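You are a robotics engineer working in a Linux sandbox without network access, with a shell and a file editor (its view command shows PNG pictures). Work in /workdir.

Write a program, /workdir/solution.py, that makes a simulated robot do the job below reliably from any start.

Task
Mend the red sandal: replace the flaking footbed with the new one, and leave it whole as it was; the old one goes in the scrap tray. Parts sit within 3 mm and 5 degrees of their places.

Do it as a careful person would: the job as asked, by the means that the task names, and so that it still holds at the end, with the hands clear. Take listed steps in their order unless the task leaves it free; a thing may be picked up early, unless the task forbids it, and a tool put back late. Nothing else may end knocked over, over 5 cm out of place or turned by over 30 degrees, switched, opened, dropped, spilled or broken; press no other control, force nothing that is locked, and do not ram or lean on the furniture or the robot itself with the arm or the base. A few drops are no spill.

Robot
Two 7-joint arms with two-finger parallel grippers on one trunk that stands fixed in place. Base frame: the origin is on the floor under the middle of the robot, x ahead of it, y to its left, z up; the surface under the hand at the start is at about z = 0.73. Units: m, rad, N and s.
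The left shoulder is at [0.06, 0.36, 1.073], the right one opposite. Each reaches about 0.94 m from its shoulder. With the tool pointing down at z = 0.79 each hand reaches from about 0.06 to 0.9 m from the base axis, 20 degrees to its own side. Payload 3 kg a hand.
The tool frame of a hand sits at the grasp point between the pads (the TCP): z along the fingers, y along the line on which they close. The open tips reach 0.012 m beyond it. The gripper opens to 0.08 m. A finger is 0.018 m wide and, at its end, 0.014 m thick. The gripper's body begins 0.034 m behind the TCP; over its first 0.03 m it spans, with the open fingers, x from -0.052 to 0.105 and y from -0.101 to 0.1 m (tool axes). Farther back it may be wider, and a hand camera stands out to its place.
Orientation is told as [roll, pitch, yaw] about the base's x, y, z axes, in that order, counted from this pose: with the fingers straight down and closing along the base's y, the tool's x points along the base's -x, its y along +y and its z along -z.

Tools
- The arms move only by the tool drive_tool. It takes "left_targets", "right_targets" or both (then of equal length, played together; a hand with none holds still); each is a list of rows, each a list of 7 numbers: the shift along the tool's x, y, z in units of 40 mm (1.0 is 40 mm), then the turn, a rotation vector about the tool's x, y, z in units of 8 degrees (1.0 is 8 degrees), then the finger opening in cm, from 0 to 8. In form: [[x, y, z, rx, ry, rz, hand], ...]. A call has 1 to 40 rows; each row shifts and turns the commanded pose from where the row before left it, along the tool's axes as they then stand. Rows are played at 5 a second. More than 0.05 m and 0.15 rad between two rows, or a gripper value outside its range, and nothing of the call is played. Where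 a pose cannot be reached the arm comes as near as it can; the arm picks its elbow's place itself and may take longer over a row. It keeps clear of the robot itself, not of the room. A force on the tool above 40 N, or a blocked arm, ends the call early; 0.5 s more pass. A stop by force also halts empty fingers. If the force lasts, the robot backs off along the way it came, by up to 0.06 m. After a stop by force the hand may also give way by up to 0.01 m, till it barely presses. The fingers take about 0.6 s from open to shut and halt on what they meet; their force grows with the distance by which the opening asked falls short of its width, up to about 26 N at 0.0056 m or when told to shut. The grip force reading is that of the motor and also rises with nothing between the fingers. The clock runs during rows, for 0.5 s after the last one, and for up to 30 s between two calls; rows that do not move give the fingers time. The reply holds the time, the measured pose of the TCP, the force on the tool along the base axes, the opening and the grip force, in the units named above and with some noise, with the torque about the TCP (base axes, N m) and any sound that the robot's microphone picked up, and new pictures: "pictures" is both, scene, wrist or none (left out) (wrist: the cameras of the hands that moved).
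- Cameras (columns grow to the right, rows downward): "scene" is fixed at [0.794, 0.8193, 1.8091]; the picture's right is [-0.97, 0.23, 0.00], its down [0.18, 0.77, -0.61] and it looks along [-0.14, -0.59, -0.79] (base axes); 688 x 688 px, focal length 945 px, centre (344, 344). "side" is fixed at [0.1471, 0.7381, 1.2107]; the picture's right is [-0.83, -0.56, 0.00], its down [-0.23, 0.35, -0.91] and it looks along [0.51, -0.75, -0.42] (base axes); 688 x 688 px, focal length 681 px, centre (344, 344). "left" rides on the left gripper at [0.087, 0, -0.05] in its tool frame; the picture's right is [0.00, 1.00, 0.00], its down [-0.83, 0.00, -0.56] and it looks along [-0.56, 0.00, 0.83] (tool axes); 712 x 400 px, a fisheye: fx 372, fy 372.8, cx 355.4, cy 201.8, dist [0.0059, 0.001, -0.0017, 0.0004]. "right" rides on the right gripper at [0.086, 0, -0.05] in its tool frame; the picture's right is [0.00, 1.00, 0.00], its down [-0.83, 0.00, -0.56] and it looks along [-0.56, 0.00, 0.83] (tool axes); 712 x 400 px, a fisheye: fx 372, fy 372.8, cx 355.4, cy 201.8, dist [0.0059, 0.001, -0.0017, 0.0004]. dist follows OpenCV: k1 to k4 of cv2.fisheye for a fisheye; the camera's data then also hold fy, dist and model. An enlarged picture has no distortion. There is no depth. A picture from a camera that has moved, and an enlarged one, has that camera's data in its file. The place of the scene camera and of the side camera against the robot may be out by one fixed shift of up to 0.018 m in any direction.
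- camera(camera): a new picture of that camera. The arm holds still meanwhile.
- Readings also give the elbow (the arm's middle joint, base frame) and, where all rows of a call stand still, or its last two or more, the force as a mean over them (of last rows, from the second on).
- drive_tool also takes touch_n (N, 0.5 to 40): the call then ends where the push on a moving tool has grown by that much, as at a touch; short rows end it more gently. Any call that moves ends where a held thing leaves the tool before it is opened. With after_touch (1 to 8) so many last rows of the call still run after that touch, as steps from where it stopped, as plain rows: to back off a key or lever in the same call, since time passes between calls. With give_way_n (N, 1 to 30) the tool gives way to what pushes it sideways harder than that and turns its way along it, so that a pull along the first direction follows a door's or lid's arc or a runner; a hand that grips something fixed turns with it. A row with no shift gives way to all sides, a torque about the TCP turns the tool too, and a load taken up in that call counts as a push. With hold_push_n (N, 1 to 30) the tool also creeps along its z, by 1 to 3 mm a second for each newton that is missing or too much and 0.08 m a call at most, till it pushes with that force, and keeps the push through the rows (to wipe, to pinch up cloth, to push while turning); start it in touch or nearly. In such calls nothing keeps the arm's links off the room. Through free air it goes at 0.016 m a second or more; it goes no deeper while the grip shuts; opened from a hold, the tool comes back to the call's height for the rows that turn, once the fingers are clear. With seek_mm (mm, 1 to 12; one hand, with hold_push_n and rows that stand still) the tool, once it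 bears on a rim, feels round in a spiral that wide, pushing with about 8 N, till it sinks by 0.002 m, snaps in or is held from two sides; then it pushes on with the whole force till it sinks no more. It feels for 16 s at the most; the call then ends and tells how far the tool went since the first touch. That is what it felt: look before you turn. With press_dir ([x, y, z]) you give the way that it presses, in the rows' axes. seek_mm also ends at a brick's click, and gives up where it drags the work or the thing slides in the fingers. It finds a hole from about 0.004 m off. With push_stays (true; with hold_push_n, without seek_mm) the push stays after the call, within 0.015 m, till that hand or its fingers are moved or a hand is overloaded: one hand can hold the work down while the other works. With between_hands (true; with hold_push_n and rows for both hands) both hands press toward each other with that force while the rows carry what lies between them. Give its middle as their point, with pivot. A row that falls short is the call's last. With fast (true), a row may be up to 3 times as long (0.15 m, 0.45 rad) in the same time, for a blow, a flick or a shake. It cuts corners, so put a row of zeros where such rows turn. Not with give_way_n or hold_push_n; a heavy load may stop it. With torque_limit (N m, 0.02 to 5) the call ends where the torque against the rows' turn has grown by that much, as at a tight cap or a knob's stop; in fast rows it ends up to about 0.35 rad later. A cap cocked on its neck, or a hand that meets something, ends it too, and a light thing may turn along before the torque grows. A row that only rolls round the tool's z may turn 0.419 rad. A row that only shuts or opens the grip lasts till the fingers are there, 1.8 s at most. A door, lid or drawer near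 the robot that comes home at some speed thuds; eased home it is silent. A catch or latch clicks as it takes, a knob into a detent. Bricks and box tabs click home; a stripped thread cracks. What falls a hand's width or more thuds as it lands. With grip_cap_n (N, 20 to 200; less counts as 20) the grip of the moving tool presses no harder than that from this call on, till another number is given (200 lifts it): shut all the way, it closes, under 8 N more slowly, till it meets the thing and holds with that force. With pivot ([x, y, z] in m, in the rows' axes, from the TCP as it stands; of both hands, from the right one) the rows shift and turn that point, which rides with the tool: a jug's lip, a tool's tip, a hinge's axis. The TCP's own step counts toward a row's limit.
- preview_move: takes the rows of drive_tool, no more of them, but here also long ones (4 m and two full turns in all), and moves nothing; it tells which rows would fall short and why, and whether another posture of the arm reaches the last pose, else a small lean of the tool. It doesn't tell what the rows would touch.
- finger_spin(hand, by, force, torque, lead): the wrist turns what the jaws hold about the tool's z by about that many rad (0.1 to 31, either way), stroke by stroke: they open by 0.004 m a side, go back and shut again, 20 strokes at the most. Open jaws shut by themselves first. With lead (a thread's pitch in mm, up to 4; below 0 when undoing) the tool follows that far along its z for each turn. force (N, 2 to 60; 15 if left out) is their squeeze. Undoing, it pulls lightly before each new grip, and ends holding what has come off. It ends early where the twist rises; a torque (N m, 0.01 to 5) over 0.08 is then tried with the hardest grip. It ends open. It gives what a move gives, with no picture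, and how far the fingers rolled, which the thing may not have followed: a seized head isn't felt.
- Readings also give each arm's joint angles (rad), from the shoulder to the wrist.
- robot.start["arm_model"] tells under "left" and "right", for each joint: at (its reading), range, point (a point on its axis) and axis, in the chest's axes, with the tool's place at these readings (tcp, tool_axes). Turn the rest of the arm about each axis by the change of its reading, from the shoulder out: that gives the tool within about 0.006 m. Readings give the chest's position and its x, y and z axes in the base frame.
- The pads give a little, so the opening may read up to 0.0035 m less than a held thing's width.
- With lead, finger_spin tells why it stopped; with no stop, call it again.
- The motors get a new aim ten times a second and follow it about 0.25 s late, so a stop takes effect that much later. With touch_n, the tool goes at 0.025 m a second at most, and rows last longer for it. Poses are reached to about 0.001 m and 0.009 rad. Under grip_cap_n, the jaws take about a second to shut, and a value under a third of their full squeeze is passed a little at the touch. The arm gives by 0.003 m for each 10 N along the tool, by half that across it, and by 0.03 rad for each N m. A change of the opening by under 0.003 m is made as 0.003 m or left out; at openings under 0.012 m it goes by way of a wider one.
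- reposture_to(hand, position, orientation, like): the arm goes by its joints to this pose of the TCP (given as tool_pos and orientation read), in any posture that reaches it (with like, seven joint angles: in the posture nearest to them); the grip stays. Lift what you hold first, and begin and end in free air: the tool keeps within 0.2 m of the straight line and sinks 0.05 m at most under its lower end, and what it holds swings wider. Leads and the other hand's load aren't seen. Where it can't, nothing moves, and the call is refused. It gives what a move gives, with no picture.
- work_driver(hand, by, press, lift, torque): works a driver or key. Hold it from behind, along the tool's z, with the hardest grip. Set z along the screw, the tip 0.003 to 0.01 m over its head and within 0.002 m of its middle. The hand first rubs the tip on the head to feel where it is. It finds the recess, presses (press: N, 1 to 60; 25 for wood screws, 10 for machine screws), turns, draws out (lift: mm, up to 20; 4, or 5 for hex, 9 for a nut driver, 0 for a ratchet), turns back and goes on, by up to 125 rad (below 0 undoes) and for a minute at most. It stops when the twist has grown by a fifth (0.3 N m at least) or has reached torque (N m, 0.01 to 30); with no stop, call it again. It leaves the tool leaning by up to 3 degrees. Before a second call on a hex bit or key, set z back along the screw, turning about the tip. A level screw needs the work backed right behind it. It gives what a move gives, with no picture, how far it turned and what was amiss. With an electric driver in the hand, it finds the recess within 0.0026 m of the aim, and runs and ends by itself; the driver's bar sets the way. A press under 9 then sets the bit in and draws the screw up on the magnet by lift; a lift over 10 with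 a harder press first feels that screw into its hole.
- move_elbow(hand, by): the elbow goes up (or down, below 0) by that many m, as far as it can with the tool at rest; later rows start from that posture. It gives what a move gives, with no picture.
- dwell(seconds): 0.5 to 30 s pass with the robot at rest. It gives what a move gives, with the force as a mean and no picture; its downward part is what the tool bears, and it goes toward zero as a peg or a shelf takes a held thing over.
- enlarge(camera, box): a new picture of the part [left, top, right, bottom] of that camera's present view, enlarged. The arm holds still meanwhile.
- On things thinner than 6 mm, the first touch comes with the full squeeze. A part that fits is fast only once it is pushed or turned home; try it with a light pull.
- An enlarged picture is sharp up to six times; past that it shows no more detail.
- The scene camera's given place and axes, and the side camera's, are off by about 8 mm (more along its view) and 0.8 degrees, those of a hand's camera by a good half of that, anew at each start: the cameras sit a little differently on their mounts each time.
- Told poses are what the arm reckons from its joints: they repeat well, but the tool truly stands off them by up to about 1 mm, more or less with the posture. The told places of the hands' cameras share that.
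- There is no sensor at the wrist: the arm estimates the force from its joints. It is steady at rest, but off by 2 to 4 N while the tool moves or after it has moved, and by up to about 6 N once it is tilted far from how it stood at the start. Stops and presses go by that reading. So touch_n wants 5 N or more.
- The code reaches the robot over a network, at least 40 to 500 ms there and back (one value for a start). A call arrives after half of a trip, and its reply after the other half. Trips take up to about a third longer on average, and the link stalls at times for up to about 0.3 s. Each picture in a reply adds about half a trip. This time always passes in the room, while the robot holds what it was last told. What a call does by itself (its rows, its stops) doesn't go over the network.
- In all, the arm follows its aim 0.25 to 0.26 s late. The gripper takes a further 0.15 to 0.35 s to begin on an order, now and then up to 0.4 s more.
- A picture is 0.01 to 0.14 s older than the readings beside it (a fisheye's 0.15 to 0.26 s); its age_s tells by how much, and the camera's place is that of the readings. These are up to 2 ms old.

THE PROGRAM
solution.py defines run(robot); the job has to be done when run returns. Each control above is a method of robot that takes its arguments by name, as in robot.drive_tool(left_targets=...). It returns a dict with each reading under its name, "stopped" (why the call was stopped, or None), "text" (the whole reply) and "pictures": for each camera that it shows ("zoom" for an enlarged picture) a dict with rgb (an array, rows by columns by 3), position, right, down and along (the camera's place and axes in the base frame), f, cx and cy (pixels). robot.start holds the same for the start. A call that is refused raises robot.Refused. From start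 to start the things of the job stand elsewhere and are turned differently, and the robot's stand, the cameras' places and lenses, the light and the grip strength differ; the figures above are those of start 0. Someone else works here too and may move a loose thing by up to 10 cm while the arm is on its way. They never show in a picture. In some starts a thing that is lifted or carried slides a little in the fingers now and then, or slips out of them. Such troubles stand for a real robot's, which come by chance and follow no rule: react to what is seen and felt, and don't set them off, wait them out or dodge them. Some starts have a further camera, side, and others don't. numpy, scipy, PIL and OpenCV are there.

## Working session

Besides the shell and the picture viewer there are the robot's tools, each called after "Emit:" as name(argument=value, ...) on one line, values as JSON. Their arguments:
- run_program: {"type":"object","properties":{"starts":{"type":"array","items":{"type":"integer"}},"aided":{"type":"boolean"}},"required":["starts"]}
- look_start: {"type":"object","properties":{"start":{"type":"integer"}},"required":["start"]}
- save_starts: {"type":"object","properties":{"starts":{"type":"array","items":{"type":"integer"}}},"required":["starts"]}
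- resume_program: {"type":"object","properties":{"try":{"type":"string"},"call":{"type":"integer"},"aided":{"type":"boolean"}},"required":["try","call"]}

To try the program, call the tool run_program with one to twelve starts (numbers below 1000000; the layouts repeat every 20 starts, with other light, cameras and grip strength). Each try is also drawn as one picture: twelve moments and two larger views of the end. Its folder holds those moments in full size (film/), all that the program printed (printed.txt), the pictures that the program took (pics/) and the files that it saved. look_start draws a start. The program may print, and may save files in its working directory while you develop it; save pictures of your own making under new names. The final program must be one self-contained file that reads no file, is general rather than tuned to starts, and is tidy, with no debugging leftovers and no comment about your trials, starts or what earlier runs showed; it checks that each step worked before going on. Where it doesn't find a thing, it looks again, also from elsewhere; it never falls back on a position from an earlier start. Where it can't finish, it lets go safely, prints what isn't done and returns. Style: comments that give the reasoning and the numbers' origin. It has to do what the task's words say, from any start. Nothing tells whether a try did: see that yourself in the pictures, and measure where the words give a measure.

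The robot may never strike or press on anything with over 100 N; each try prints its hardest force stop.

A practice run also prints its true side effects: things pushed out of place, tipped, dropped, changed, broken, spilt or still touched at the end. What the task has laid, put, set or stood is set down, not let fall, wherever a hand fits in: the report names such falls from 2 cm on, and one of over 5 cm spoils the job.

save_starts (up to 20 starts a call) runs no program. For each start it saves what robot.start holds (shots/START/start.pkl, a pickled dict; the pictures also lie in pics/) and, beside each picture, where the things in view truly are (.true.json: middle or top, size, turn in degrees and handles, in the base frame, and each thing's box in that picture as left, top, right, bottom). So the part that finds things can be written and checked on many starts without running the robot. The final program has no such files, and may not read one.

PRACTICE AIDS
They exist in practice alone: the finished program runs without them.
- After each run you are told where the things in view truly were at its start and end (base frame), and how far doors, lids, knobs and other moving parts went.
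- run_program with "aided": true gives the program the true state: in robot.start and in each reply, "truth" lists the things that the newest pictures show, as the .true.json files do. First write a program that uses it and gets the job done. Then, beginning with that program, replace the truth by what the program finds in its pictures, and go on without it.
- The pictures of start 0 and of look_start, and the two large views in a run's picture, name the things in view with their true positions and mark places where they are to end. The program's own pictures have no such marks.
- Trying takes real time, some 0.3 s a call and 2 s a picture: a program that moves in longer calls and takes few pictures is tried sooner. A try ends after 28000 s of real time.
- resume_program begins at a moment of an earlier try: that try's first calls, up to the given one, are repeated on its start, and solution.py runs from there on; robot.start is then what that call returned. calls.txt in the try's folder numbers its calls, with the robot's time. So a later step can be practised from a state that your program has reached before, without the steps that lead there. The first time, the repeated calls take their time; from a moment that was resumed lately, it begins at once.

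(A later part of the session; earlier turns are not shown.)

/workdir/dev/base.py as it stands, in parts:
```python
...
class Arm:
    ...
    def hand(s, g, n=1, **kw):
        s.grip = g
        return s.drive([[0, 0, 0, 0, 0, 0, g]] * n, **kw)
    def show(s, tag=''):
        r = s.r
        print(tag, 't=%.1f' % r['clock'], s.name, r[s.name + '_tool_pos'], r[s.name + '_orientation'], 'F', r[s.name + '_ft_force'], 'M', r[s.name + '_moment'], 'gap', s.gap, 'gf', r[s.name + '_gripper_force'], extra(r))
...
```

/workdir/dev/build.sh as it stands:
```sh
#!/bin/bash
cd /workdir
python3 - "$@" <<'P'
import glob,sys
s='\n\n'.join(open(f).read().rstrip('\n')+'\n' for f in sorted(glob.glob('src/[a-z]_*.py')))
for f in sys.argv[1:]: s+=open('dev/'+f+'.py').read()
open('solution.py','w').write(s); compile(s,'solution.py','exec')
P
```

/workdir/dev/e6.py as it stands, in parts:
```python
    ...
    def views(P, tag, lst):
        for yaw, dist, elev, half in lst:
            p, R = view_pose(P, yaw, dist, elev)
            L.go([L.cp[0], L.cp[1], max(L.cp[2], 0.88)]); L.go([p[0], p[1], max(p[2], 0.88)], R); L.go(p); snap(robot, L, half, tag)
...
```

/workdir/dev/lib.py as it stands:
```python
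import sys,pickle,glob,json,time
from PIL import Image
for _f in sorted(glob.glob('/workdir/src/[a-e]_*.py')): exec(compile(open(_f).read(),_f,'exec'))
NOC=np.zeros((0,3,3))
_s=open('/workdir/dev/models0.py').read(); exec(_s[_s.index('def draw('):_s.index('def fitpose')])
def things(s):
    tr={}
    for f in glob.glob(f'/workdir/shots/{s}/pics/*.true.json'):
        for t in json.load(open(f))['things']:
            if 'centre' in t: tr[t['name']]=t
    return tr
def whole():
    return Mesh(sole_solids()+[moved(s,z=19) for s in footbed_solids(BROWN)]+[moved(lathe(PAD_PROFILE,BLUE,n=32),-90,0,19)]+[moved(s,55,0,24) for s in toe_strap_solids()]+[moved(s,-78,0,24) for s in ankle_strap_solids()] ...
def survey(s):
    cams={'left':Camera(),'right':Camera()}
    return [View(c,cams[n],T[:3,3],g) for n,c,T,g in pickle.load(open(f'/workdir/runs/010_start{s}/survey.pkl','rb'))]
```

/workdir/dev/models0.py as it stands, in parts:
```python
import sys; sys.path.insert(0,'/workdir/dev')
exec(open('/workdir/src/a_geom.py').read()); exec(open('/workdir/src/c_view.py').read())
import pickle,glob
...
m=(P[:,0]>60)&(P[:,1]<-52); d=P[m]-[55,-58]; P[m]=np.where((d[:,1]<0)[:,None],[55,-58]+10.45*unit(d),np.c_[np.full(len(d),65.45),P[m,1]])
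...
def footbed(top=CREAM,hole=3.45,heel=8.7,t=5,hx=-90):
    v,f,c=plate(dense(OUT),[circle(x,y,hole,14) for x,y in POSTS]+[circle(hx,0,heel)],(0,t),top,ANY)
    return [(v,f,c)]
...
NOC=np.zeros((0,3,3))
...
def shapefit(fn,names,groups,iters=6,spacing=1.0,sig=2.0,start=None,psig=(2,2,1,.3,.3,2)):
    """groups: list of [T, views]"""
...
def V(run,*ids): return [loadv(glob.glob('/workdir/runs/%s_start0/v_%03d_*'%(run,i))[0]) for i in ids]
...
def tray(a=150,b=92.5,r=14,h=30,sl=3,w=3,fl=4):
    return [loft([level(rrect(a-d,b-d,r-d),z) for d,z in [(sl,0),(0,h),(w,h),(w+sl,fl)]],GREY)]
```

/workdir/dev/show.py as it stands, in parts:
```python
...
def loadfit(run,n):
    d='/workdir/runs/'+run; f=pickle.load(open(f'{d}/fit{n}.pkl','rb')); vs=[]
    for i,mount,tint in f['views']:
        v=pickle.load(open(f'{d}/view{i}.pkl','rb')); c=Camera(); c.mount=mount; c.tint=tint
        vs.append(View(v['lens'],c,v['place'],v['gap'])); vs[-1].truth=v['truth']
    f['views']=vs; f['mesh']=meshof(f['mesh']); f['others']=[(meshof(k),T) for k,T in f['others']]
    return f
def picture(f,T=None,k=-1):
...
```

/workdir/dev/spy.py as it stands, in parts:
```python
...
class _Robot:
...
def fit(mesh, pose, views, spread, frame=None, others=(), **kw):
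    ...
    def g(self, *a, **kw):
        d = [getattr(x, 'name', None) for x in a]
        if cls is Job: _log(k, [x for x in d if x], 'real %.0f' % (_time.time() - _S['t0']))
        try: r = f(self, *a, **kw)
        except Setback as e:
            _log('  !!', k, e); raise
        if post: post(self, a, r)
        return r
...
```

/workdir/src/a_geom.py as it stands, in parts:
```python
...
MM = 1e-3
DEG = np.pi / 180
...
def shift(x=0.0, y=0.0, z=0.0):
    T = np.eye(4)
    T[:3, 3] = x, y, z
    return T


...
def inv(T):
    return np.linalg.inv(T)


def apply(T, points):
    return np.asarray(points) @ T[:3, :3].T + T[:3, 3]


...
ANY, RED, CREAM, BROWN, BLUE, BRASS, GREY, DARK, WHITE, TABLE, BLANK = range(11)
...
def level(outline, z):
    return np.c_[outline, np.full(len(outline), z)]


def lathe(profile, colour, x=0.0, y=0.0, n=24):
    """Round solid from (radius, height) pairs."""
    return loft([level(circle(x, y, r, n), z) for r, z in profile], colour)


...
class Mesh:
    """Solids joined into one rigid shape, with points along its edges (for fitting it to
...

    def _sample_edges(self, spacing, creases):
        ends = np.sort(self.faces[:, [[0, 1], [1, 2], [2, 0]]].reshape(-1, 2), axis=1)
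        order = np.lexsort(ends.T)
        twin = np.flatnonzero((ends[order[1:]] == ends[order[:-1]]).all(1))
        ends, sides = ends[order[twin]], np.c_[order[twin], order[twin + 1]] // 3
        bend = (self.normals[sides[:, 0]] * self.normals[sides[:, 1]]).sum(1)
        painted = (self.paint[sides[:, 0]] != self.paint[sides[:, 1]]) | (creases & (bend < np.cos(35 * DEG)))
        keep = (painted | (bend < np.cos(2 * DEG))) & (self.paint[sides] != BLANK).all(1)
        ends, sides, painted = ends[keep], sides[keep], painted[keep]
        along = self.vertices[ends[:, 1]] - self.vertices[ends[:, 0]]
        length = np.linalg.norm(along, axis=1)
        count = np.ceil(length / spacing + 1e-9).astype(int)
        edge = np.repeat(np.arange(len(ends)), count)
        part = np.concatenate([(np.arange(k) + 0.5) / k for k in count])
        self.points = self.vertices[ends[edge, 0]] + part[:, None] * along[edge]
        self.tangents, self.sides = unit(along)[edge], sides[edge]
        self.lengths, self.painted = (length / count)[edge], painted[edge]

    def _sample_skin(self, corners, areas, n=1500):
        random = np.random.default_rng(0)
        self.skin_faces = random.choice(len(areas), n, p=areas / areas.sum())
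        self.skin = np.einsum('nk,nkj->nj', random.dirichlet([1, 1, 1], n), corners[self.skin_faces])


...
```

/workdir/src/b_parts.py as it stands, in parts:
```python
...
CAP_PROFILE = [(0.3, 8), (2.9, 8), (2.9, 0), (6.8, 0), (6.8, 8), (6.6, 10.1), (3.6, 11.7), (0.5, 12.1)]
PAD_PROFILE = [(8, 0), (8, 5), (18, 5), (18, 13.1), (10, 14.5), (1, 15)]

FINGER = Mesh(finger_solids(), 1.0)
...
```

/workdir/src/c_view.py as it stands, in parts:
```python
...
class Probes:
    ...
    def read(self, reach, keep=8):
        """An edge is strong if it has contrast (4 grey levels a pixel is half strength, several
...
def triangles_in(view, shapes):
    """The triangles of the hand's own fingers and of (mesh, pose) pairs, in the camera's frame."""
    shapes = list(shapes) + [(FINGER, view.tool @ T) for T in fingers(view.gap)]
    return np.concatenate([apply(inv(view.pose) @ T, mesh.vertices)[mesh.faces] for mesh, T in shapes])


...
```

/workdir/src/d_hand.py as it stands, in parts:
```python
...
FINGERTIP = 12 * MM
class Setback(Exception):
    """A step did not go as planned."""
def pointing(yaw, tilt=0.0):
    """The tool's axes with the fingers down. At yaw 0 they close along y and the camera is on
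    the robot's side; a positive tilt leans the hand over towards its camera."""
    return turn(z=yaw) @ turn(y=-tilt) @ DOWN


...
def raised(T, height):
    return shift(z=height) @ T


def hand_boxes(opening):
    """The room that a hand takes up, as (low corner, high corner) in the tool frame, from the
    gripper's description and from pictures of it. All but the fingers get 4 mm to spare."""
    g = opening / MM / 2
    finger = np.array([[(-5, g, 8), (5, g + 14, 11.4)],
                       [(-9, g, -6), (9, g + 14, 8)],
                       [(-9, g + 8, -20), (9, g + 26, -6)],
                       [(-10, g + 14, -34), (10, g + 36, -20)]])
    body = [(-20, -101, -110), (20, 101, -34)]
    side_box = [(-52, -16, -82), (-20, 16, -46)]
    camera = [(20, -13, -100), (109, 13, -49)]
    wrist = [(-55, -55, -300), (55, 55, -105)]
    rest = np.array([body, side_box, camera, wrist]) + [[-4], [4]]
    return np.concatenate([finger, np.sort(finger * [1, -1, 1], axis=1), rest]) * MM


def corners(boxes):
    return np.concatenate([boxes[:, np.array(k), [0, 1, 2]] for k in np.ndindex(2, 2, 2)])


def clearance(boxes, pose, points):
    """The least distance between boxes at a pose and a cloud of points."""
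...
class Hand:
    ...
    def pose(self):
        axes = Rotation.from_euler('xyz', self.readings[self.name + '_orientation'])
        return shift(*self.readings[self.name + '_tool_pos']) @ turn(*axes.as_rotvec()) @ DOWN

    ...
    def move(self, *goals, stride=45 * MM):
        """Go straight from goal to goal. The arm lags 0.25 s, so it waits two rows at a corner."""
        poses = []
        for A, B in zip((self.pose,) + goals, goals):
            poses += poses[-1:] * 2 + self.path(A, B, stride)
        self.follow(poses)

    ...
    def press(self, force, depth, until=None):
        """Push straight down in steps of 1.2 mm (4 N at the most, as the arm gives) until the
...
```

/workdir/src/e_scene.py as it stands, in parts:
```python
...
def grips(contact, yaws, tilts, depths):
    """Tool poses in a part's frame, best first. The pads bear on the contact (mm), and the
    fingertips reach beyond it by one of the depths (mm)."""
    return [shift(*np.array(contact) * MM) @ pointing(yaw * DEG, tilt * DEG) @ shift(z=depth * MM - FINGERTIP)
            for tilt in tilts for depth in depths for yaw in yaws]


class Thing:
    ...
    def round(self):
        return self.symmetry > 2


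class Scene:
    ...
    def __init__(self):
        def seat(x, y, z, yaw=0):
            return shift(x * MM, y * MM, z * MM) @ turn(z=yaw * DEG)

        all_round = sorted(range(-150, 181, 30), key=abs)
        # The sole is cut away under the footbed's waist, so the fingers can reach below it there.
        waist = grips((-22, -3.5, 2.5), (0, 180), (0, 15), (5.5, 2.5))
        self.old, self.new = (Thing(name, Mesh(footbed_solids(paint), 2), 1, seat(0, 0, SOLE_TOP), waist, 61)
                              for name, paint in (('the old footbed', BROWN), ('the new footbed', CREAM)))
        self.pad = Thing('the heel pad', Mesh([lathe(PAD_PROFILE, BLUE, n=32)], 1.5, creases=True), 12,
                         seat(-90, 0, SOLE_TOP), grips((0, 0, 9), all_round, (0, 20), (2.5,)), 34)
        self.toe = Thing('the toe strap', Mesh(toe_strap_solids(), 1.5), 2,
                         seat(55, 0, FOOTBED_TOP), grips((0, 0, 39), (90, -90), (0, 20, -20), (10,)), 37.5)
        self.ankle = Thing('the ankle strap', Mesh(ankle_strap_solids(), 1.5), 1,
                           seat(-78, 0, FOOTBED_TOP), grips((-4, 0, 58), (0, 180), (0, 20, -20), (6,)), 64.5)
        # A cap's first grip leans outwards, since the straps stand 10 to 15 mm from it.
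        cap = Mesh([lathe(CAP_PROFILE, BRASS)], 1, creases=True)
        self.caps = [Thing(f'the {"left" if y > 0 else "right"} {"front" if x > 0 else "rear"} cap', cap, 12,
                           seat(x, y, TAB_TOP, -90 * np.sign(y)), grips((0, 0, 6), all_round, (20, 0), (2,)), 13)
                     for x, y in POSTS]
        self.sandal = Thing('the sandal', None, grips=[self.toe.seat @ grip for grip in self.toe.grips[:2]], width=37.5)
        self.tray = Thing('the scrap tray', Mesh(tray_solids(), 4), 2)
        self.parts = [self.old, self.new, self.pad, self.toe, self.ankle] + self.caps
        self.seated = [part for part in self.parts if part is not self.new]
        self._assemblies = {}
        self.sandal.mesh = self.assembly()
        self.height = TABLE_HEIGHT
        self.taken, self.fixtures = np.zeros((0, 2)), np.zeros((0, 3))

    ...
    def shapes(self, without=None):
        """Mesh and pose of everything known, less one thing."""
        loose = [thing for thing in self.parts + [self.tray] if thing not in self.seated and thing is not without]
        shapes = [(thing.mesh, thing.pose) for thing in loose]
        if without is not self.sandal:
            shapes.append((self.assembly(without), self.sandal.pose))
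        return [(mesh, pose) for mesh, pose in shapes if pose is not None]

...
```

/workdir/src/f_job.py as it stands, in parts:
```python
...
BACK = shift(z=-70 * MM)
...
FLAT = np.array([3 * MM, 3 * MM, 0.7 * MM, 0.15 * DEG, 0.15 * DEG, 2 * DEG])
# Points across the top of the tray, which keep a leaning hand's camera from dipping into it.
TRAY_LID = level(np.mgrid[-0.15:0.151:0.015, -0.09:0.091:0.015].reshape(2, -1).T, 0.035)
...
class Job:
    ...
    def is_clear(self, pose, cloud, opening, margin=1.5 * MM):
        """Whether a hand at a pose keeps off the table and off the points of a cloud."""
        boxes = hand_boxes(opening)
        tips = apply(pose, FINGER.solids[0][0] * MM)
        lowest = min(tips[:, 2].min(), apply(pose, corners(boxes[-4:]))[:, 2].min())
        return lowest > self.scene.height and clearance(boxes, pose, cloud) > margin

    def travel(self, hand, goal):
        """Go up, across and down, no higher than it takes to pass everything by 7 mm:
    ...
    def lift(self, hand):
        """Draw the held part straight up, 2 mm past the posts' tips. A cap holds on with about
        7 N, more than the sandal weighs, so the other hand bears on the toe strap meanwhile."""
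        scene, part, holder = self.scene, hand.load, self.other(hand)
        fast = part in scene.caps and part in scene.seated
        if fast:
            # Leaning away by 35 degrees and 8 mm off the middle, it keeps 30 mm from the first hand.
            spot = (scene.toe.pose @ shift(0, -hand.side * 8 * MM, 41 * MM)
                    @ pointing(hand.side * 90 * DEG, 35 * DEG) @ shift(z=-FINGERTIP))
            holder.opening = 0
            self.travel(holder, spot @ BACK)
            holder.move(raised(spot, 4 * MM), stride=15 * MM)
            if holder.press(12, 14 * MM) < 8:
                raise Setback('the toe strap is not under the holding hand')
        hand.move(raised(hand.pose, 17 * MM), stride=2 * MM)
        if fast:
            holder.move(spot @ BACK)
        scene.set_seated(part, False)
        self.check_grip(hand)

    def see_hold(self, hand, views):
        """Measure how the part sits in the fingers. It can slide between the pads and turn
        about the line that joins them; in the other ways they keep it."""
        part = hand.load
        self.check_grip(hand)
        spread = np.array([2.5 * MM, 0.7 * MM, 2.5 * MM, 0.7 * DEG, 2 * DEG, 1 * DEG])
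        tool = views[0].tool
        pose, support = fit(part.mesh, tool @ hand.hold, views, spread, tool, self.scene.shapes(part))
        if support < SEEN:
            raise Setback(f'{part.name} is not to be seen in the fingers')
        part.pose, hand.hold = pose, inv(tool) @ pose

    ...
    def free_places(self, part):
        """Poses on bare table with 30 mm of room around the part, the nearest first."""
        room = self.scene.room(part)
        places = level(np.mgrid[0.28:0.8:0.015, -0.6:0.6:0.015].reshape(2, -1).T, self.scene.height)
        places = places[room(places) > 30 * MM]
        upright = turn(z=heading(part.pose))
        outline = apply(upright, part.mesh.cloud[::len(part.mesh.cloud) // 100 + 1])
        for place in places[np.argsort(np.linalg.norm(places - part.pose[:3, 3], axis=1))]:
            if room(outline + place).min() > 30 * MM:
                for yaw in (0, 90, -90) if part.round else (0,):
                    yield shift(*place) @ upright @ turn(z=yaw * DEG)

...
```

View /workdir/start0/pics/000_scene.png

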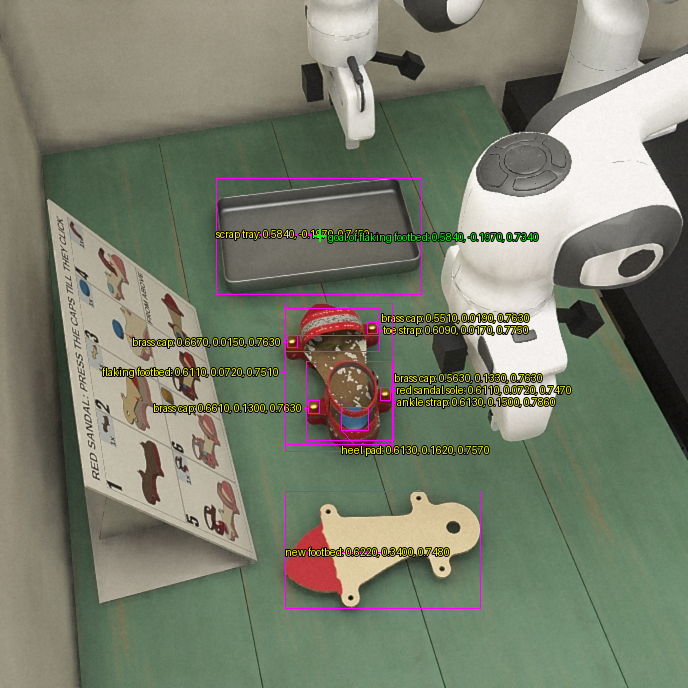

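```bash
cd /workdir; cat > /tmp/a.py <<'E'
exec(open('/workdir/dev/show.py').read().split("if __name__")[0])
ims=[]
for n in (33,34):
    f=loadfit('012_start25',n); v=f['views'][-1]
    t=[t for t in v.truth if t['name']=='heel pad'][0]; print(t)
    ims.append(v.rgb.astype(np.uint8))
    print(v.rgb.shape, inv(f['T'])@v.pose[:,3])
Image.fromarray(np.hstack([cv2.resize(i,(800,800)) for i in ims])).save('/tmp/m.png')
E
python3 /tmp/a.py; grep -n "def shapefit" -A40 dev/models0.py | head -70
```

```text
{'name': 'heel pad', 'centre': [0.536, 0.12, 0.747], 'size': [0.036, 0.036, 0.015], 'yaw': -1.0, 'tilt': 0, 'foot_top_z': [0.739, 0.754]}
(712, 712, 3) [-8.52565746e-02 -5.94767876e-04  7.64333663e-02  1.00000000e+00]
{'name': 'heel pad', 'centre': [0.533, 0.119, 0.737], 'size': [0.036, 0.036, 0.015], 'yaw': -1.0, 'tilt': 0, 'foot_top_z': [0.73, 0.745]}
(712, 712, 3) [-8.26902412e-02 -5.22026732e-04  1.46665181e-01  1.00000000e+00]
85:def shapefit(fn,names,groups,iters=6,spacing=1.0,sig=2.0,start=None,psig=(2,2,1,.3,.3,2)):
86-    """groups: list of [T, views]"""
87-    import inspect
88-    par={k:v.default for k,v in inspect.signature(fn).parameters.items()}; par.update(start or {}); p0=dict(par)
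89-    ps=np.array(psig)*[MM,MM,MM,DEG,DEG,DEG]
90-    for it in range(iters):
91-        mesh=Mesh(fn(**par),spacing,fn in (cap,pad)); ends,part=mesh.dev; rows=[];PL=[];ST=[];W=[];B=[]
92-        dV=[]
93-        for k in names:
94-            V=np.vstack([s[0] for s in fn(**{**par,k:par[k]+0.01})])*MM-mesh.vertices
95-            dV.append((V[ends[:,0]]*(1-part[:,None])+V[ends[:,1]]*part[:,None])/0.01)
96-        n=len(names)+6*len(groups)
97-        for g,(T,views) in enumerate(groups):
98-            for v in views:
99-                seen=inv(v.pose)@T; p=Probes(v,mesh,seen,NOC,most=2000); J=np.zeros((len(p.uv),n)); pts=p.points
100-                for j in range(6): J[:,len(names)+6*g+j]=p.offsets(seen@step(np.eye(6)[j]*ps*0.01))/0.01
101-                for j in range(len(names)):
102-                    p.points=pts+0.01*dV[j][p.index]; J[:,j]=p.offsets(seen)/0.01*sig
103-                p.points=pts
104-                pl,stn=p.read(0.004); rows.append(J);PL.append(pl);ST.append(stn);W.append(p.weight);B.append(np.hypot(0.7*p.metres,0.00015))
105-        J,PL,ST,W,B=np.vstack(rows),np.vstack(PL),np.vstack(ST),np.concatenate(W),np.concatenate(B)
106-        d=np.zeros(n); x=np.r_[[(par[k]-p0[k])/sig for k in names],np.zeros(6*len(groups))]
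107-        for width in 0.0012*0.6**it*np.r_[0.8**np.arange(8)]:
108-            wide=np.hypot(B,width); sh=ST*np.exp(-0.5*((PL-(J@d)[:,None])/(1.5*wide[:,None]))**2); tot=sh.sum(1)
109-            tr=W/0.004*tot/(tot+0.2)/wide**2; aim=(sh*PL).sum(1)/np.maximum(tot,1e-9)
110-            d=np.linalg.solve((J.T*tr)@J+np.eye(n),J.T@(tr*aim)-x)
111-        for j,k in enumerate(names): par[k]+=d[j]*sig
112-        for g in range(len(groups)): groups[g][0]=groups[g][0]@step(d[len(names)+6*g:][:6]*ps)
113-    print('support %.2f'%(W@sh.max(1)/W.sum()),', '.join('%s=%.2f'%(k,par[k]) for k in names))
114-    for T,_ in groups: print('  ',np.round(T[:3,3]*1000,2),np.round(Rotation.from_matrix(T[:3,:3]).as_euler('xyz',degrees=True),2))
115-    return par
116-def V(run,*ids): return [loadv(glob.glob('/workdir/runs/%s_start0/v_%03d_*'%(run,i))[0]) for i in ids]
117-def sole(x1=0,y1=21,r1=40,x2=-4,y2=21,r2=40,h=19,pr=2.8):
118-    o=dense(OUT,4).copy(); m=(o[:,0]>-45)&(o[:,0]<40)
119-    for sg,x,y,r in ((1,x1,y1,r1),(-1,x2,y2,r2)):
120-        k=m&(o[:,1]*sg>0); o[k,1]=sg*np.minimum(abs(o[k,1]),y+(o[k,0]-x)**2/(2*r))
121-    return [plate(o,[],(0,h),BROWN,RED)]+[moved(post(x,y,pr,12,1.5,15)[0],z=h) for x,y in POSTS]
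122-def rrect(a,b,r):
123-    u=np.linspace(0,np.pi/2,5)
124-    q=np.c_[a-r+r*np.cos(u),b-r+r*np.sin(u)]
125-    return np.vstack([q,q[::-1]*[-1,1],-q,q[::-1]*[1,-1]])
```

View /tmp/m.png

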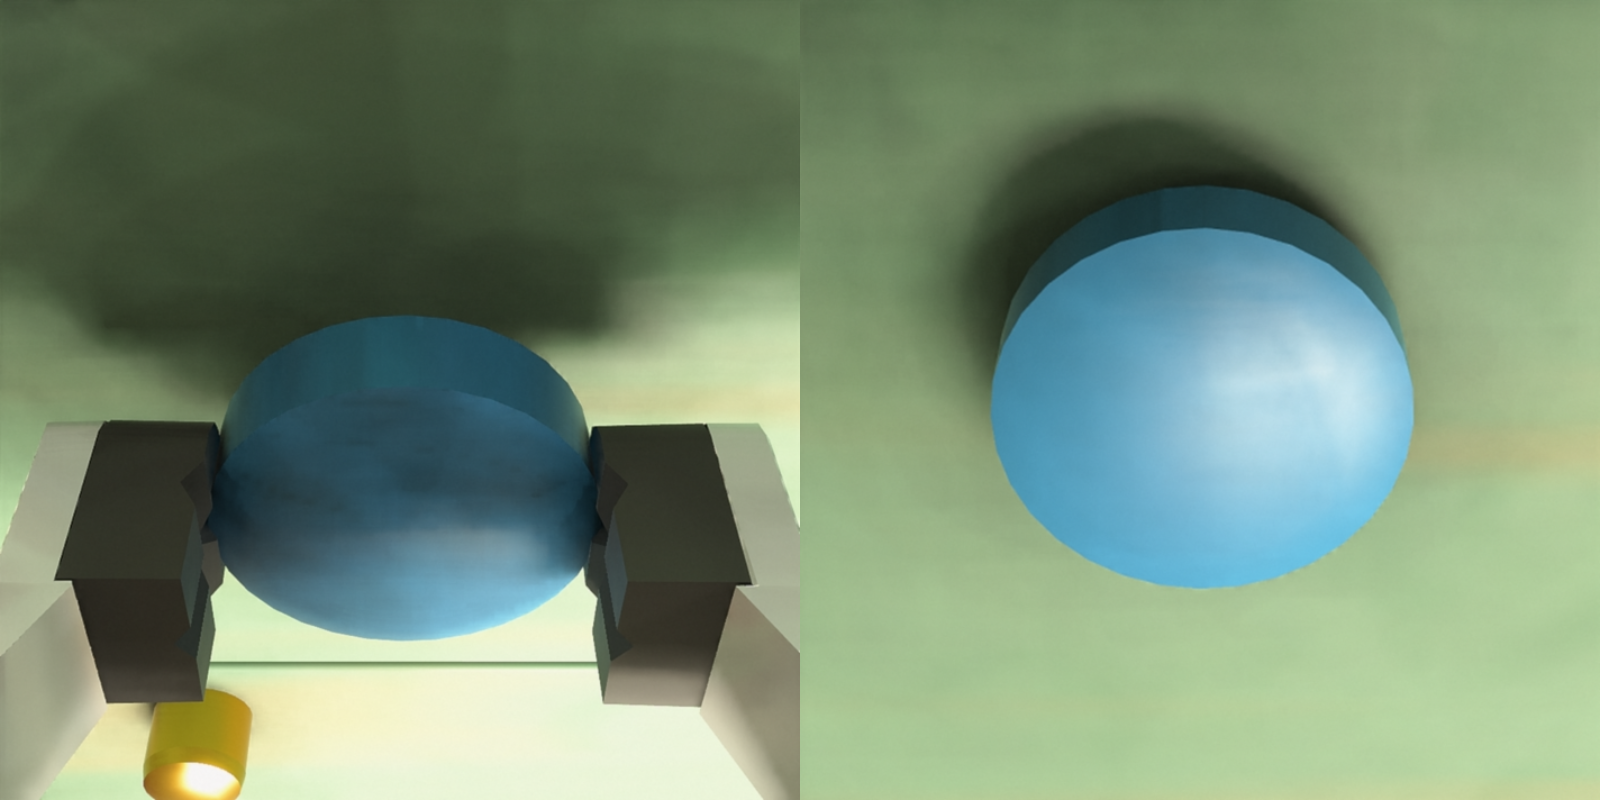

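```bash
cd /workdir; cat > /tmp/a.py <<'E'
exec(open('/workdir/dev/show.py').read().split("if __name__")[0])
F=[loadfit('012_start25',n) for n in (33,34)]
for r0,z0,r1,z1 in [(18,5,18,13.1),(17,5,18,13.1),(17.3,5,18,13),(17.3,5,18,12.5),(17,5,18,12.5),(17,5,18,12),(17.5,5,18,12),(16.5,5,18,12.5),(17,5,17.8,12.5),(17.5,5,18,12.5),(17.5,5,17.5,12.5)]:
    m=Mesh([lathe([(8,0),(8,z0),(r0,z0),(r1,z1),(10,14.3),(1,15)],BLUE,n=32)],1.5,creases=True)
    out=[]
    for f in F:
        T,s=fit(m,f['pose'],f['views'],f['spread'],f['frame'],f['others'])
        out.append('%.3f %s'%(s,np.round((T-f['pose'])[:3,3]*1000,2)))
    print(r0,z0,r1,z1,out)
E
python3 /tmp/a.py
```

```text
18 5 18 13.1 ['0.521 [ 3.12  0.   -1.16]', '0.665 [-1.36 -0.61 -0.4 ]']
17 5 18 13.1 ['0.429 [-0.68  0.03  1.22]', '0.611 [-1.93 -0.62  0.25]']
17.3 5 18 13 ['0.467 [0.27 0.02 0.72]', '0.627 [-1.98 -0.61  0.4 ]']
17.3 5 18 12.5 ['0.409 [-0.75  0.04  1.84]', '0.606 [-1.92 -0.61  0.79]']
17 5 18 12.5 ['0.372 [-1.95  0.05  2.6 ]', '0.625 [-1.38 -0.62  0.2 ]']
17 5 18 12 ['0.391 [-0.07  0.06  1.51]', '0.630 [-1.12 -0.62  0.38]']
17.5 5 18 12 ['0.379 [-0.86  0.02  2.39]', '0.606 [-1.86 -0.61  1.18]']
16.5 5 18 12.5 ['0.383 [-0.86  0.06  1.52]', '0.642 [-1.11 -0.63 -0.08]']
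17 5 17.8 12.5 ['0.396 [-1.74  0.09  2.54]', '0.611 [-2.42 -0.62  1.68]']
17.5 5 18 12.5 ['0.434 [0.07 0.02 1.32]', '0.623 [-1.91 -0.61  0.78]']
17.5 5 17.5 12.5 ['0.497 [0.42 0.05 1.32]', '0.655 [-3.25 -0.61  3.1 ]']
```

```bash
cd /workdir; cat > dev/sf.py <<'E'
exec(open('/workdir/dev/show.py').read().split("if __name__")[0])
import re,textwrap
_s=open('/workdir/src/a_geom.py').read(); _m=_s[_s.index('    def _sample_edges'):_s.index('    def _sample_skin')].rstrip()+'\n        self.dev=(ends[edge],part)\n'
exec(textwrap.dedent(_m)); Mesh._sample_edges=_sample_edges
_s=open('/workdir/dev/models0.py').read(); exec(_s[_s.index('def shapefit'):_s.index('def V(run')].replace('fn in (cap,pad)','True').replace('seen,NOC','seen,triangles_in(v,[])'))
E
cat > /tmp/a.py <<'E'
exec(open('/workdir/dev/sf.py').read())
F=[loadfit('012_start25',n) for n in (33,34)]
def pad(r0=17.5,z0=5,r1=18,z1=13): return [lathe([(8,0),(8,z0),(r0,z0),(r1,z1),(10,14.3),(1,15)],BLUE,n=32)]
for names,psig in ((['r0','z1'],(3,3,3,.1,.1,.01)),(['r0','z1','r1'],(3,3,.3,.1,.1,.01)),(['r0','z1','r1','z0'],(3,3,.3,.1,.1,.01))):
  for sel in ([0],[1],[0,1]):
    G=[[F[0]['pose'].copy(),F[0]['views']],[shift(*F[1]['T'][:2,3],0.7307),F[1]['views']]]
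    G=[G[i] for i in sel]; P=[g[0].copy() for g in G]
    print(names,sel); shapefit(pad,names,G,psig=psig); print('     moved',[np.round((g[0]-p)[:3,3]*1000,2) for g,p in zip(G,P)])
E
python3 /tmp/a.py
```

```text
['r0', 'z1'] [0]
support 0.50 r0=17.64, z1=13.75
   [537.49 119.69 738.48] [-0.1  -0.04 -0.75]
     moved [array([ 2.74,  0.02, -1.5 ])]
['r0', 'z1'] [1]
support 0.64 r0=17.75, z1=13.69
   [533.57 119.44 729.95] [ 0.03  0.01 -0.  ]
     moved [array([-0.07,  0.04, -0.75])]
['r0', 'z1'] [0, 1]
support 0.58 r0=17.71, z1=13.70
   [537.62 119.68 738.44] [-0.1  -0.09 -0.75]
   [533.53 119.44 729.99] [ 0.03  0.03 -0.  ]
     moved [array([ 2.87,  0.02, -1.54]), array([-0.11,  0.04, -0.71])]
['r0', 'z1', 'r1'] [0]
support 0.50 r0=17.30, z1=13.54, r1=17.61
   [535.73 119.7  739.97] [-0.1  -0.06 -0.75]
     moved [array([ 0.97,  0.04, -0.01])]
['r0', 'z1', 'r1'] [1]
support 0.64 r0=17.65, z1=13.64, r1=17.90
   [533.13 119.44 730.7 ] [ 0.03  0.   -0.  ]
     moved [array([-0.51,  0.04, -0.  ])]
['r0', 'z1', 'r1'] [0, 1]
support 0.58 r0=17.57, z1=13.62, r1=17.85
   [536.87 119.69 739.06] [-0.11 -0.05 -0.75]
   [532.86 119.44 731.15] [ 0.03  0.   -0.  ]
     moved [array([ 2.11,  0.03, -0.91]), array([-0.78,  0.04,  0.45])]
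['r0', 'z1', 'r1', 'z0'] [0]
support 0.50 r0=17.36, z1=13.25, r1=17.70, z0=4.65
   [536.12 119.7  739.97] [-0.1  -0.06 -0.75]
     moved [array([ 1.36,  0.04, -0.  ])]
['r0', 'z1', 'r1', 'z0'] [1]
support 0.64 r0=17.68, z1=13.36, r1=17.94, z0=4.66
   [533.31 119.44 730.7 ] [ 0.03  0.   -0.  ]
     moved [array([-0.33,  0.04, -0.  ])]
['r0', 'z1', 'r1', 'z0'] [0, 1]
support 0.58 r0=17.72, z1=12.70, r1=18.00, z0=4.01
   [537.58 119.69 739.47] [-0.11 -0.07 -0.75]
   [533.55 119.44 730.95] [ 0.03  0.02 -0.  ]
     moved [array([ 2.82,  0.02, -0.5 ]), array([-0.09,  0.04,  0.25])]
```

```bash
cd /workdir; cat > /tmp/a.py <<'E'
exec(open('/workdir/dev/sf.py').read())
F=[loadfit('012_start25',n) for n in (33,34)]
def pad(a=18,b=18,dz=0):
    v,f,p=lathe([(8,0),(8,5),(17.7,4.8),(18,13.5+dz),(10,14.6),(1,15)],BLUE,n=32); return [(v*[a/18,b/18,1],f,p)]
for names,psig in ((['a','b'],(3,3,.1,.1,.1,.01)),(['b'],(3,3,3,.1,.1,.01)),(['a','b','dz'],(.3,3,.3,.1,.1,.01))):
  for sel in ([0],[1]):
    G=[[F[0]['pose'].copy(),F[0]['views']],[shift(*F[1]['T'][:2,3],0.7307),F[1]['views']]]
    G=[G[i] for i in sel]; P=[g[0].copy() for g in G]
    print(names,sel); par=shapefit(pad,names,G,psig=psig); print('     moved',[np.round((g[0]-p)[:3,3]*1000,2) for g,p in zip(G,P)])
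    if sel==[0]: best=(par,G[0][0])
f=F[0]; f['mesh']=Mesh(pad(**best[0]),0.7,True); f['T']=best[1]
im=picture(f); Image.fromarray(cv2.resize(im,(900,900))).save('/tmp/m.png')
E
python3 /tmp/a.py
```

```text
['a', 'b'] [0]
support 0.50 a=17.80, b=17.47
   [535.99 119.72 739.86] [-0.11  0.08 -0.76]
     moved [array([ 1.24,  0.06, -0.11])]
['a', 'b'] [1]
support 0.64 a=17.93, b=17.93
   [533.21 119.44 730.7 ] [ 0.03  0.02 -0.  ]
     moved [array([-0.43,  0.04,  0.  ])]
['b'] [0]
support 0.51 b=17.72
   [536.96 119.69 739.14] [-0.1   0.05 -0.76]
     moved [array([ 2.2 ,  0.03, -0.84])]
['b'] [1]
support 0.64 b=17.99
   [533.49 119.44 730.25] [ 0.03  0.04 -0.  ]
     moved [array([-0.15,  0.04, -0.45])]
['a', 'b', 'dz'] [0]
support 0.50 a=17.84, b=17.31, dz=-0.36
   [535.34 119.74 740.63] [-0.09  0.22 -0.76]
     moved [array([0.58, 0.07, 0.66])]
['a', 'b', 'dz'] [1]
support 0.64 a=17.93, b=17.95, dz=0.09
   [533.29 119.44 730.49] [ 0.03 -0.   -0.  ]
     moved [array([-0.35,  0.04, -0.21])]
```

View /tmp/m.png

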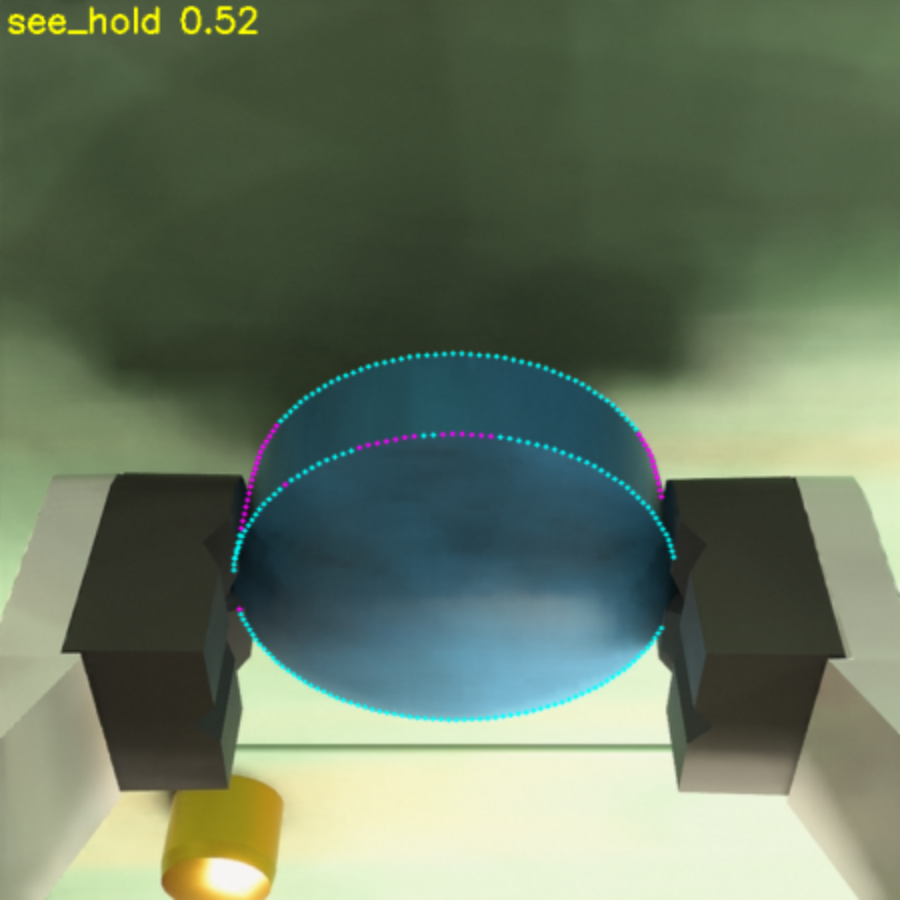

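```bash
cd /workdir; python3 - <<'E'
import re
def sub(f,a,b):
    s=open('src/'+f).read(); assert s.count(a)==1,(f,a,s.count(a)); open('src/'+f,'w').write(s.replace(a,b))
sub('b_parts.py',"PAD_PROFILE = [(8, 0), (8, 5), (18, 5), (18, 13.1), (10, 14.5), (1, 15)]","PAD_PROFILE = [(8, 0), (8, 5), (17.7, 5), (17.9, 13.6), (10, 14.6), (1, 15)]")
sub('d_hand.py',"""    finger = np.array([[(-5, g, 8), (5, g + 14, 11.4)],
                       [(-9, g, -6), (9, g + 14, 8)],
""","""    finger = np.array([[(-9, g, -6), (9, g + 14, 12)],
""")
sub('e_scene.py',"grips((0, 0, 6), all_round, (20, 0), (2,)), 13)","grips((0, 0, 6), all_round, (18, 0), (1.5,)), 13)")
sub('f_job.py',"""        tips = apply(pose, FINGER.solids[0][0] * MM)
        lowest = min(tips[:, 2].min(), apply(pose, corners(boxes[-4:]))[:, 2].min())
        return lowest > self.scene.height and clearance(boxes, pose, cloud) > margin
""","""        return apply(pose, corners(boxes))[:, 2].min() > self.scene.height and clearance(boxes, pose, cloud) > margin
""")
sub('f_job.py',"""            # Leaning away by 35 degrees and 8 mm off the middle, it keeps 30 mm from the first hand.
            spot = (scene.toe.pose @ shift(0, -hand.side * 8 * MM, 41 * MM)
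                    @ pointing(hand.side * 90 * DEG, 35 * DEG) @ shift(z=-FINGERTIP))
            holder.opening = 0
            self.travel(holder, spot @ BACK)
            holder.move(raised(spot, 4 * MM), stride=15 * MM)
            if holder.press(12, 14 * MM) < 8:
                raise Setback('the toe strap is not under the holding hand')
        hand.move(raised(hand.pose, 17 * MM), stride=2 * MM)
""","""            # The nearer to the cap it bears, the less the sandal levers against it. Leaning away
            # by 35 degrees, on its fingertips' edge, it still keeps 17 mm from the first hand.
            x, y = (0, 5) if part.seat[0, 3] > 0 else (-7, 15)
            spot = (scene.toe.pose @ shift(x * MM, hand.side * y * MM, 41 * MM)
                    @ pointing(hand.side * 90 * DEG, 35 * DEG) @ shift(-9 * MM, 0, -FINGERTIP))
            holder.opening = 0
            self.travel(holder, spot @ BACK)
            holder.move(spot @ shift(z=-15 * MM))
            holder.move(raised(spot, 3 * MM), stride=4 * MM)
            if holder.press(9, 12 * MM) < 6:
                raise Setback('the toe strap is not under the holding hand')
        hand.move(raised(hand.pose, 17 * MM), stride=2 * MM)
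""")
sub('f_job.py',"""        spread = np.array([2.5 * MM, 0.7 * MM, 2.5 * MM, 0.7 * DEG, 2 * DEG, 1 * DEG])
        tool = views[0].tool
        pose, support = fit(part.mesh, tool @ hand.hold, views, spread, tool, self.scene.shapes(part))
""","""        tool = views[0].tool
        firm, slid = (fit(part.mesh, tool @ hand.hold, views, spread, tool, self.scene.shapes(part)) for spread in (FIRM, SLID))
        pose, support = firm if firm[1] > 0.85 * slid[1] else slid
""")
sub('f_job.py',"""# Points across the top of the tray""","""FIRM = np.array([1 * MM, 0.7 * MM, 0.1 * MM, 0.7 * DEG, 1 * DEG, 1 * DEG])
SLID = np.array([3 * MM, 0.7 * MM, 3 * MM, 0.7 * DEG, 4 * DEG, 1 * DEG])
# Points across the top of the tray""")
sub('f_job.py',"""        \"\"\"Poses on bare table with 30 mm of room around the part, the nearest first.\"\"\"
        room = self.scene.room(part)
        places = level(np.mgrid[0.28:0.8:0.015, -0.6:0.6:0.015].reshape(2, -1).T, self.scene.height)
        places = places[room(places) > 30 * MM]
""","""        \"\"\"Poses on bare table with 30 mm of room around the part, the nearest first. A strap
        is too tall to pass a footbed over, so it keeps off the lane between tray and new footbed.\"\"\"
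        scene = self.scene
        room = scene.room(part)
        places = level(np.mgrid[0.28:0.8:0.015, -0.6:0.6:0.015].reshape(2, -1).T, scene.height)
        places = places[room(places) > 30 * MM]
        cost = np.linalg.norm(places - part.pose[:3, 3], axis=1)
        if part in (scene.toe, scene.ankle):
            lane = np.linspace(scene.sandal.pose[:3, 3], [scene.tray.pose[:3, 3], scene.new.pose[:3, 3]], 30)
            cost += 4 * np.maximum(0.18 - cKDTree(lane.reshape(-1, 3)).query(places)[0], 0)
""")
sub('f_job.py',"places[np.argsort(np.linalg.norm(places - part.pose[:3, 3], axis=1))]:","places[np.argsort(cost)]:")
E
dev/build.sh spy
```

```text
(no output)
```

Emit:
run_program(starts=[0,21,25,28], aided=true)

```text
start 0: the program ran to its end; ended at 826 s after 423 calls; force stops 0; side effects: none; picture: runs/013_start0/film.png
truly, at the start (base frame, m): red sandal sole middle [0.611, 0.072, 0.747], turned -92.0 degrees; new footbed middle [0.622, 0.34, 0.748], turned 0.0 degrees; heel pad middle [0.613, 0.162, 0.757], turned -92.0 degrees; toe strap middle [0.609, 0.017, 0.775], turned -92.0 degrees; ankle strap middle [0.613, 0.15, 0.786], turned -92.0 degrees; brass cap middle [0.551, 0.019, 0.763], turned -92.0 degrees; brass cap middle [0.667, 0.015, 0.763], turned -92.0 degrees; brass cap middle [0.563, 0.133, 0.763], turned -92.0 degrees; brass cap middle [0.661, 0.13, 0.763], turned -92.0 degrees; flaking footbed middle [0.611, 0.072, 0.751], turned -92.0 degrees; scrap tray top [0.584, -0.197, 0.734], turned -95.0 degrees; scrap tray middle [0.584, -0.197, 0.745], turned -95.0 degrees
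truly, at the end (base frame, m): red sandal sole middle [0.608, 0.072, 0.747], turned -90.0 degrees; new footbed middle [0.608, 0.073, 0.751], turned -90.0 degrees; heel pad middle [0.607, 0.162, 0.757], turned -93.0 degrees; toe strap middle [0.608, 0.017, 0.775], turned -91.0 degrees; ankle strap middle [0.607, 0.15, 0.786], turned -89.0 degrees; brass cap middle [0.549, 0.017, 0.763], turned -89.0 degrees; brass cap middle [0.665, 0.017, 0.763], turned -106.0 degrees; brass cap middle [0.559, 0.132, 0.763], turned -91.0 degrees; brass cap middle [0.657, 0.132, 0.763], turned -90.0 degrees; flaking footbed middle [0.584, -0.197, 0.736], turned -6.0 degrees; scrap tray top [0.584, -0.195, 0.734], turned -95.0 degrees; scrap tray middle [0.584, -0.195, 0.745], turned -95.0 degrees

start 21: the program ran to its end; ended at 193 s after 78 calls; force stops 0; side effects: rs cap1 is still touched; picture: runs/013_start21/film.png
truly, at the start (base frame, m): red sandal sole middle [0.614, -0.073, 0.747], turned -103.0 degrees; new footbed middle [0.672, 0.19, 0.748], turned 0.0 degrees; heel pad middle [0.634, 0.015, 0.757], turned -103.0 degrees; toe strap middle [0.602, -0.126, 0.775], turned -103.0 degrees; ankle strap middle [0.631, 0.003, 0.786], turned -103.0 degrees; brass cap middle [0.545, -0.113, 0.763], turned -103.0 degrees; brass cap middle [0.658, -0.139, 0.763], turned -103.0 degrees; brass cap middle [0.58, -0.003, 0.763], turned -103.0 degrees; brass cap middle [0.675, -0.025, 0.763], turned -103.0 degrees; flaking footbed middle [0.614, -0.073, 0.751], turned -103.0 degrees; scrap tray top [0.641, -0.385, 0.734], turned -103.0 degrees; scrap tray middle [0.641, -0.385, 0.745], turned -103.0 degrees; leaflet middle [0.94, -0.093, 0.863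], turned -91.0 degrees
truly, at the end (base frame, m): red sandal sole middle [0.501, 0.0, 0.747], turned -1.0 degrees; new footbed middle [0.672, 0.19, 0.748], turned 0.0 degrees; heel pad middle [0.411, 0.002, 0.757], turned -4.0 degrees; toe strap middle [0.556, -0.001, 0.775], turned -1.0 degrees; ankle strap middle [0.423, 0.002, 0.786], turned -1.0 degrees; brass cap middle [0.554, -0.059, 0.763], turned -1.0 degrees; brass cap middle [0.557, 0.057, 0.763], turned -1.0 degrees; brass cap middle [0.44, -0.048, 0.763], turned -1.0 degrees; brass cap middle [0.416, 0.091, 0.736], turned -1.0 degrees; flaking footbed middle [0.5, 0.0, 0.751], turned -1.0 degrees; scrap tray top [0.641, -0.385, 0.734], turned -103.0 degrees; leaflet middle [0.94, -0.093, 0.863], turned -91.0 degrees; scrap tray middle [0.641, -0.385, 0.745], turned -103.0 degrees
Not done: the right hand fell short

start 25: the program ran to its end; ended at 92 s after 35 calls; force stops 0; side effects: none; picture: runs/013_start25/film.png
truly, at the start (base frame, m): red sandal sole middle [0.688, -0.039, 0.747], turned -55.0 degrees; new footbed middle [0.822, 0.29, 0.748], turned 0.0 degrees; heel pad middle [0.636, 0.035, 0.757], turned -55.0 degrees; toe strap middle [0.719, -0.084, 0.775], turned -55.0 degrees; ankle strap middle [0.643, 0.025, 0.786], turned -55.0 degrees; brass cap middle [0.671, -0.117, 0.763], turned -55.0 degrees; brass cap middle [0.767, -0.051, 0.763], turned -55.0 degrees; brass cap middle [0.613, -0.017, 0.763], turned -55.0 degrees; brass cap middle [0.694, 0.039, 0.763], turned -55.0 degrees; flaking footbed middle [0.688, -0.039, 0.751], turned -55.0 degrees; scrap tray top [0.813, -0.316, 0.734], turned -97.0 degrees; scrap tray middle [0.813,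 -0.316, 0.745], turned -97.0 degrees
truly, at the end (base frame, m): red sandal sole middle [0.688, -0.039, 0.747], turned -55.0 degrees; new footbed middle [0.822, 0.29, 0.748], turned 0.0 degrees; heel pad middle [0.636, 0.035, 0.757], turned -55.0 degrees; toe strap middle [0.719, -0.084, 0.775], turned -55.0 degrees; ankle strap middle [0.643, 0.025, 0.786], turned -55.0 degrees; brass cap middle [0.671, -0.117, 0.763], turned -55.0 degrees; brass cap middle [0.767, -0.051, 0.763], turned -55.0 degrees; brass cap middle [0.613, -0.017, 0.763], turned -55.0 degrees; brass cap middle [0.694, 0.039, 0.763], turned -55.0 degrees; flaking footbed middle [0.688, -0.039, 0.751], turned -55.0 degrees; scrap tray top [0.813, -0.316, 0.734], turned -97.0 degrees; scrap tray middle [0.813, -0.316, 0.745], turned -97.0 degrees; leaflet middle [1.08, 0.042, 0.863], turned -86.0 degrees
Not done: the left hand fell short

start 28: the program ran to its end; ended at 331 s after 151 calls; force stops 1, the hardest at 40 N; side effects: rs cap0 is still touched; picture: runs/013_start28/film.png
truly, at the start (base frame, m): red sandal sole middle [0.443, 0.11, 0.747], turned -47.0 degrees; new footbed middle [0.622, 0.34, 0.748], turned 0.0 degrees; heel pad middle [0.381, 0.175, 0.757], turned -47.0 degrees; toe strap middle [0.481, 0.07, 0.775], turned -47.0 degrees; ankle strap middle [0.39, 0.167, 0.786], turned -47.0 degrees; brass cap middle [0.439, 0.03, 0.763], turned -47.0 degrees; brass cap middle [0.523, 0.11, 0.763], turned -47.0 degrees; brass cap middle [0.366, 0.12, 0.763], turned -47.0 degrees; brass cap middle [0.438, 0.187, 0.763], turned -47.0 degrees; flaking footbed middle [0.443, 0.11, 0.751], turned -47.0 degrees; scrap tray top [0.535, -0.226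, 0.734], turned -73.0 degrees; scrap tray middle [0.535, -0.226, 0.745], turned -73.0 degrees; leaflet middle [0.889, 0.199, 0.863], turned -93.0 degrees
truly, at the end (base frame, m): red sandal sole middle [0.5, 0.012, 0.747], turned -1.0 degrees; new footbed middle [0.622, 0.34, 0.748], turned 0.0 degrees; heel pad middle [0.409, 0.014, 0.757], turned -3.0 degrees; toe strap middle [0.554, 0.01, 0.775], turned -1.0 degrees; ankle strap middle [0.422, 0.014, 0.786], turned -2.0 degrees; brass cap middle [0.626, -0.044, 0.856], turned 89.0 degrees; brass cap middle [0.565, 0.121, 0.736], turned -2.0 degrees; brass cap middle [0.476, -0.075, 0.736], turned 88.0 degrees; brass cap middle [0.415, 0.106, 0.736], turned -2.0 degrees; flaking footbed middle [0.499, 0.012, 0.751], turned -1.0 degrees; scrap tray top [0.535, -0.226, 0.734], turned -73.0 degrees; scrap tray middle [0.535, -0.226, 0.745], turned -73.0 degrees; leaflet middle [0.889, 0.199, 0.863], turned -93.0 degrees
Not done: the right hand was stopped (stopped in row 21 (right hand): the force on the tool passed its limit at 40 N (the readings are from after the stop) (hand on the other arm); the commanded pose is now the measured one)
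```

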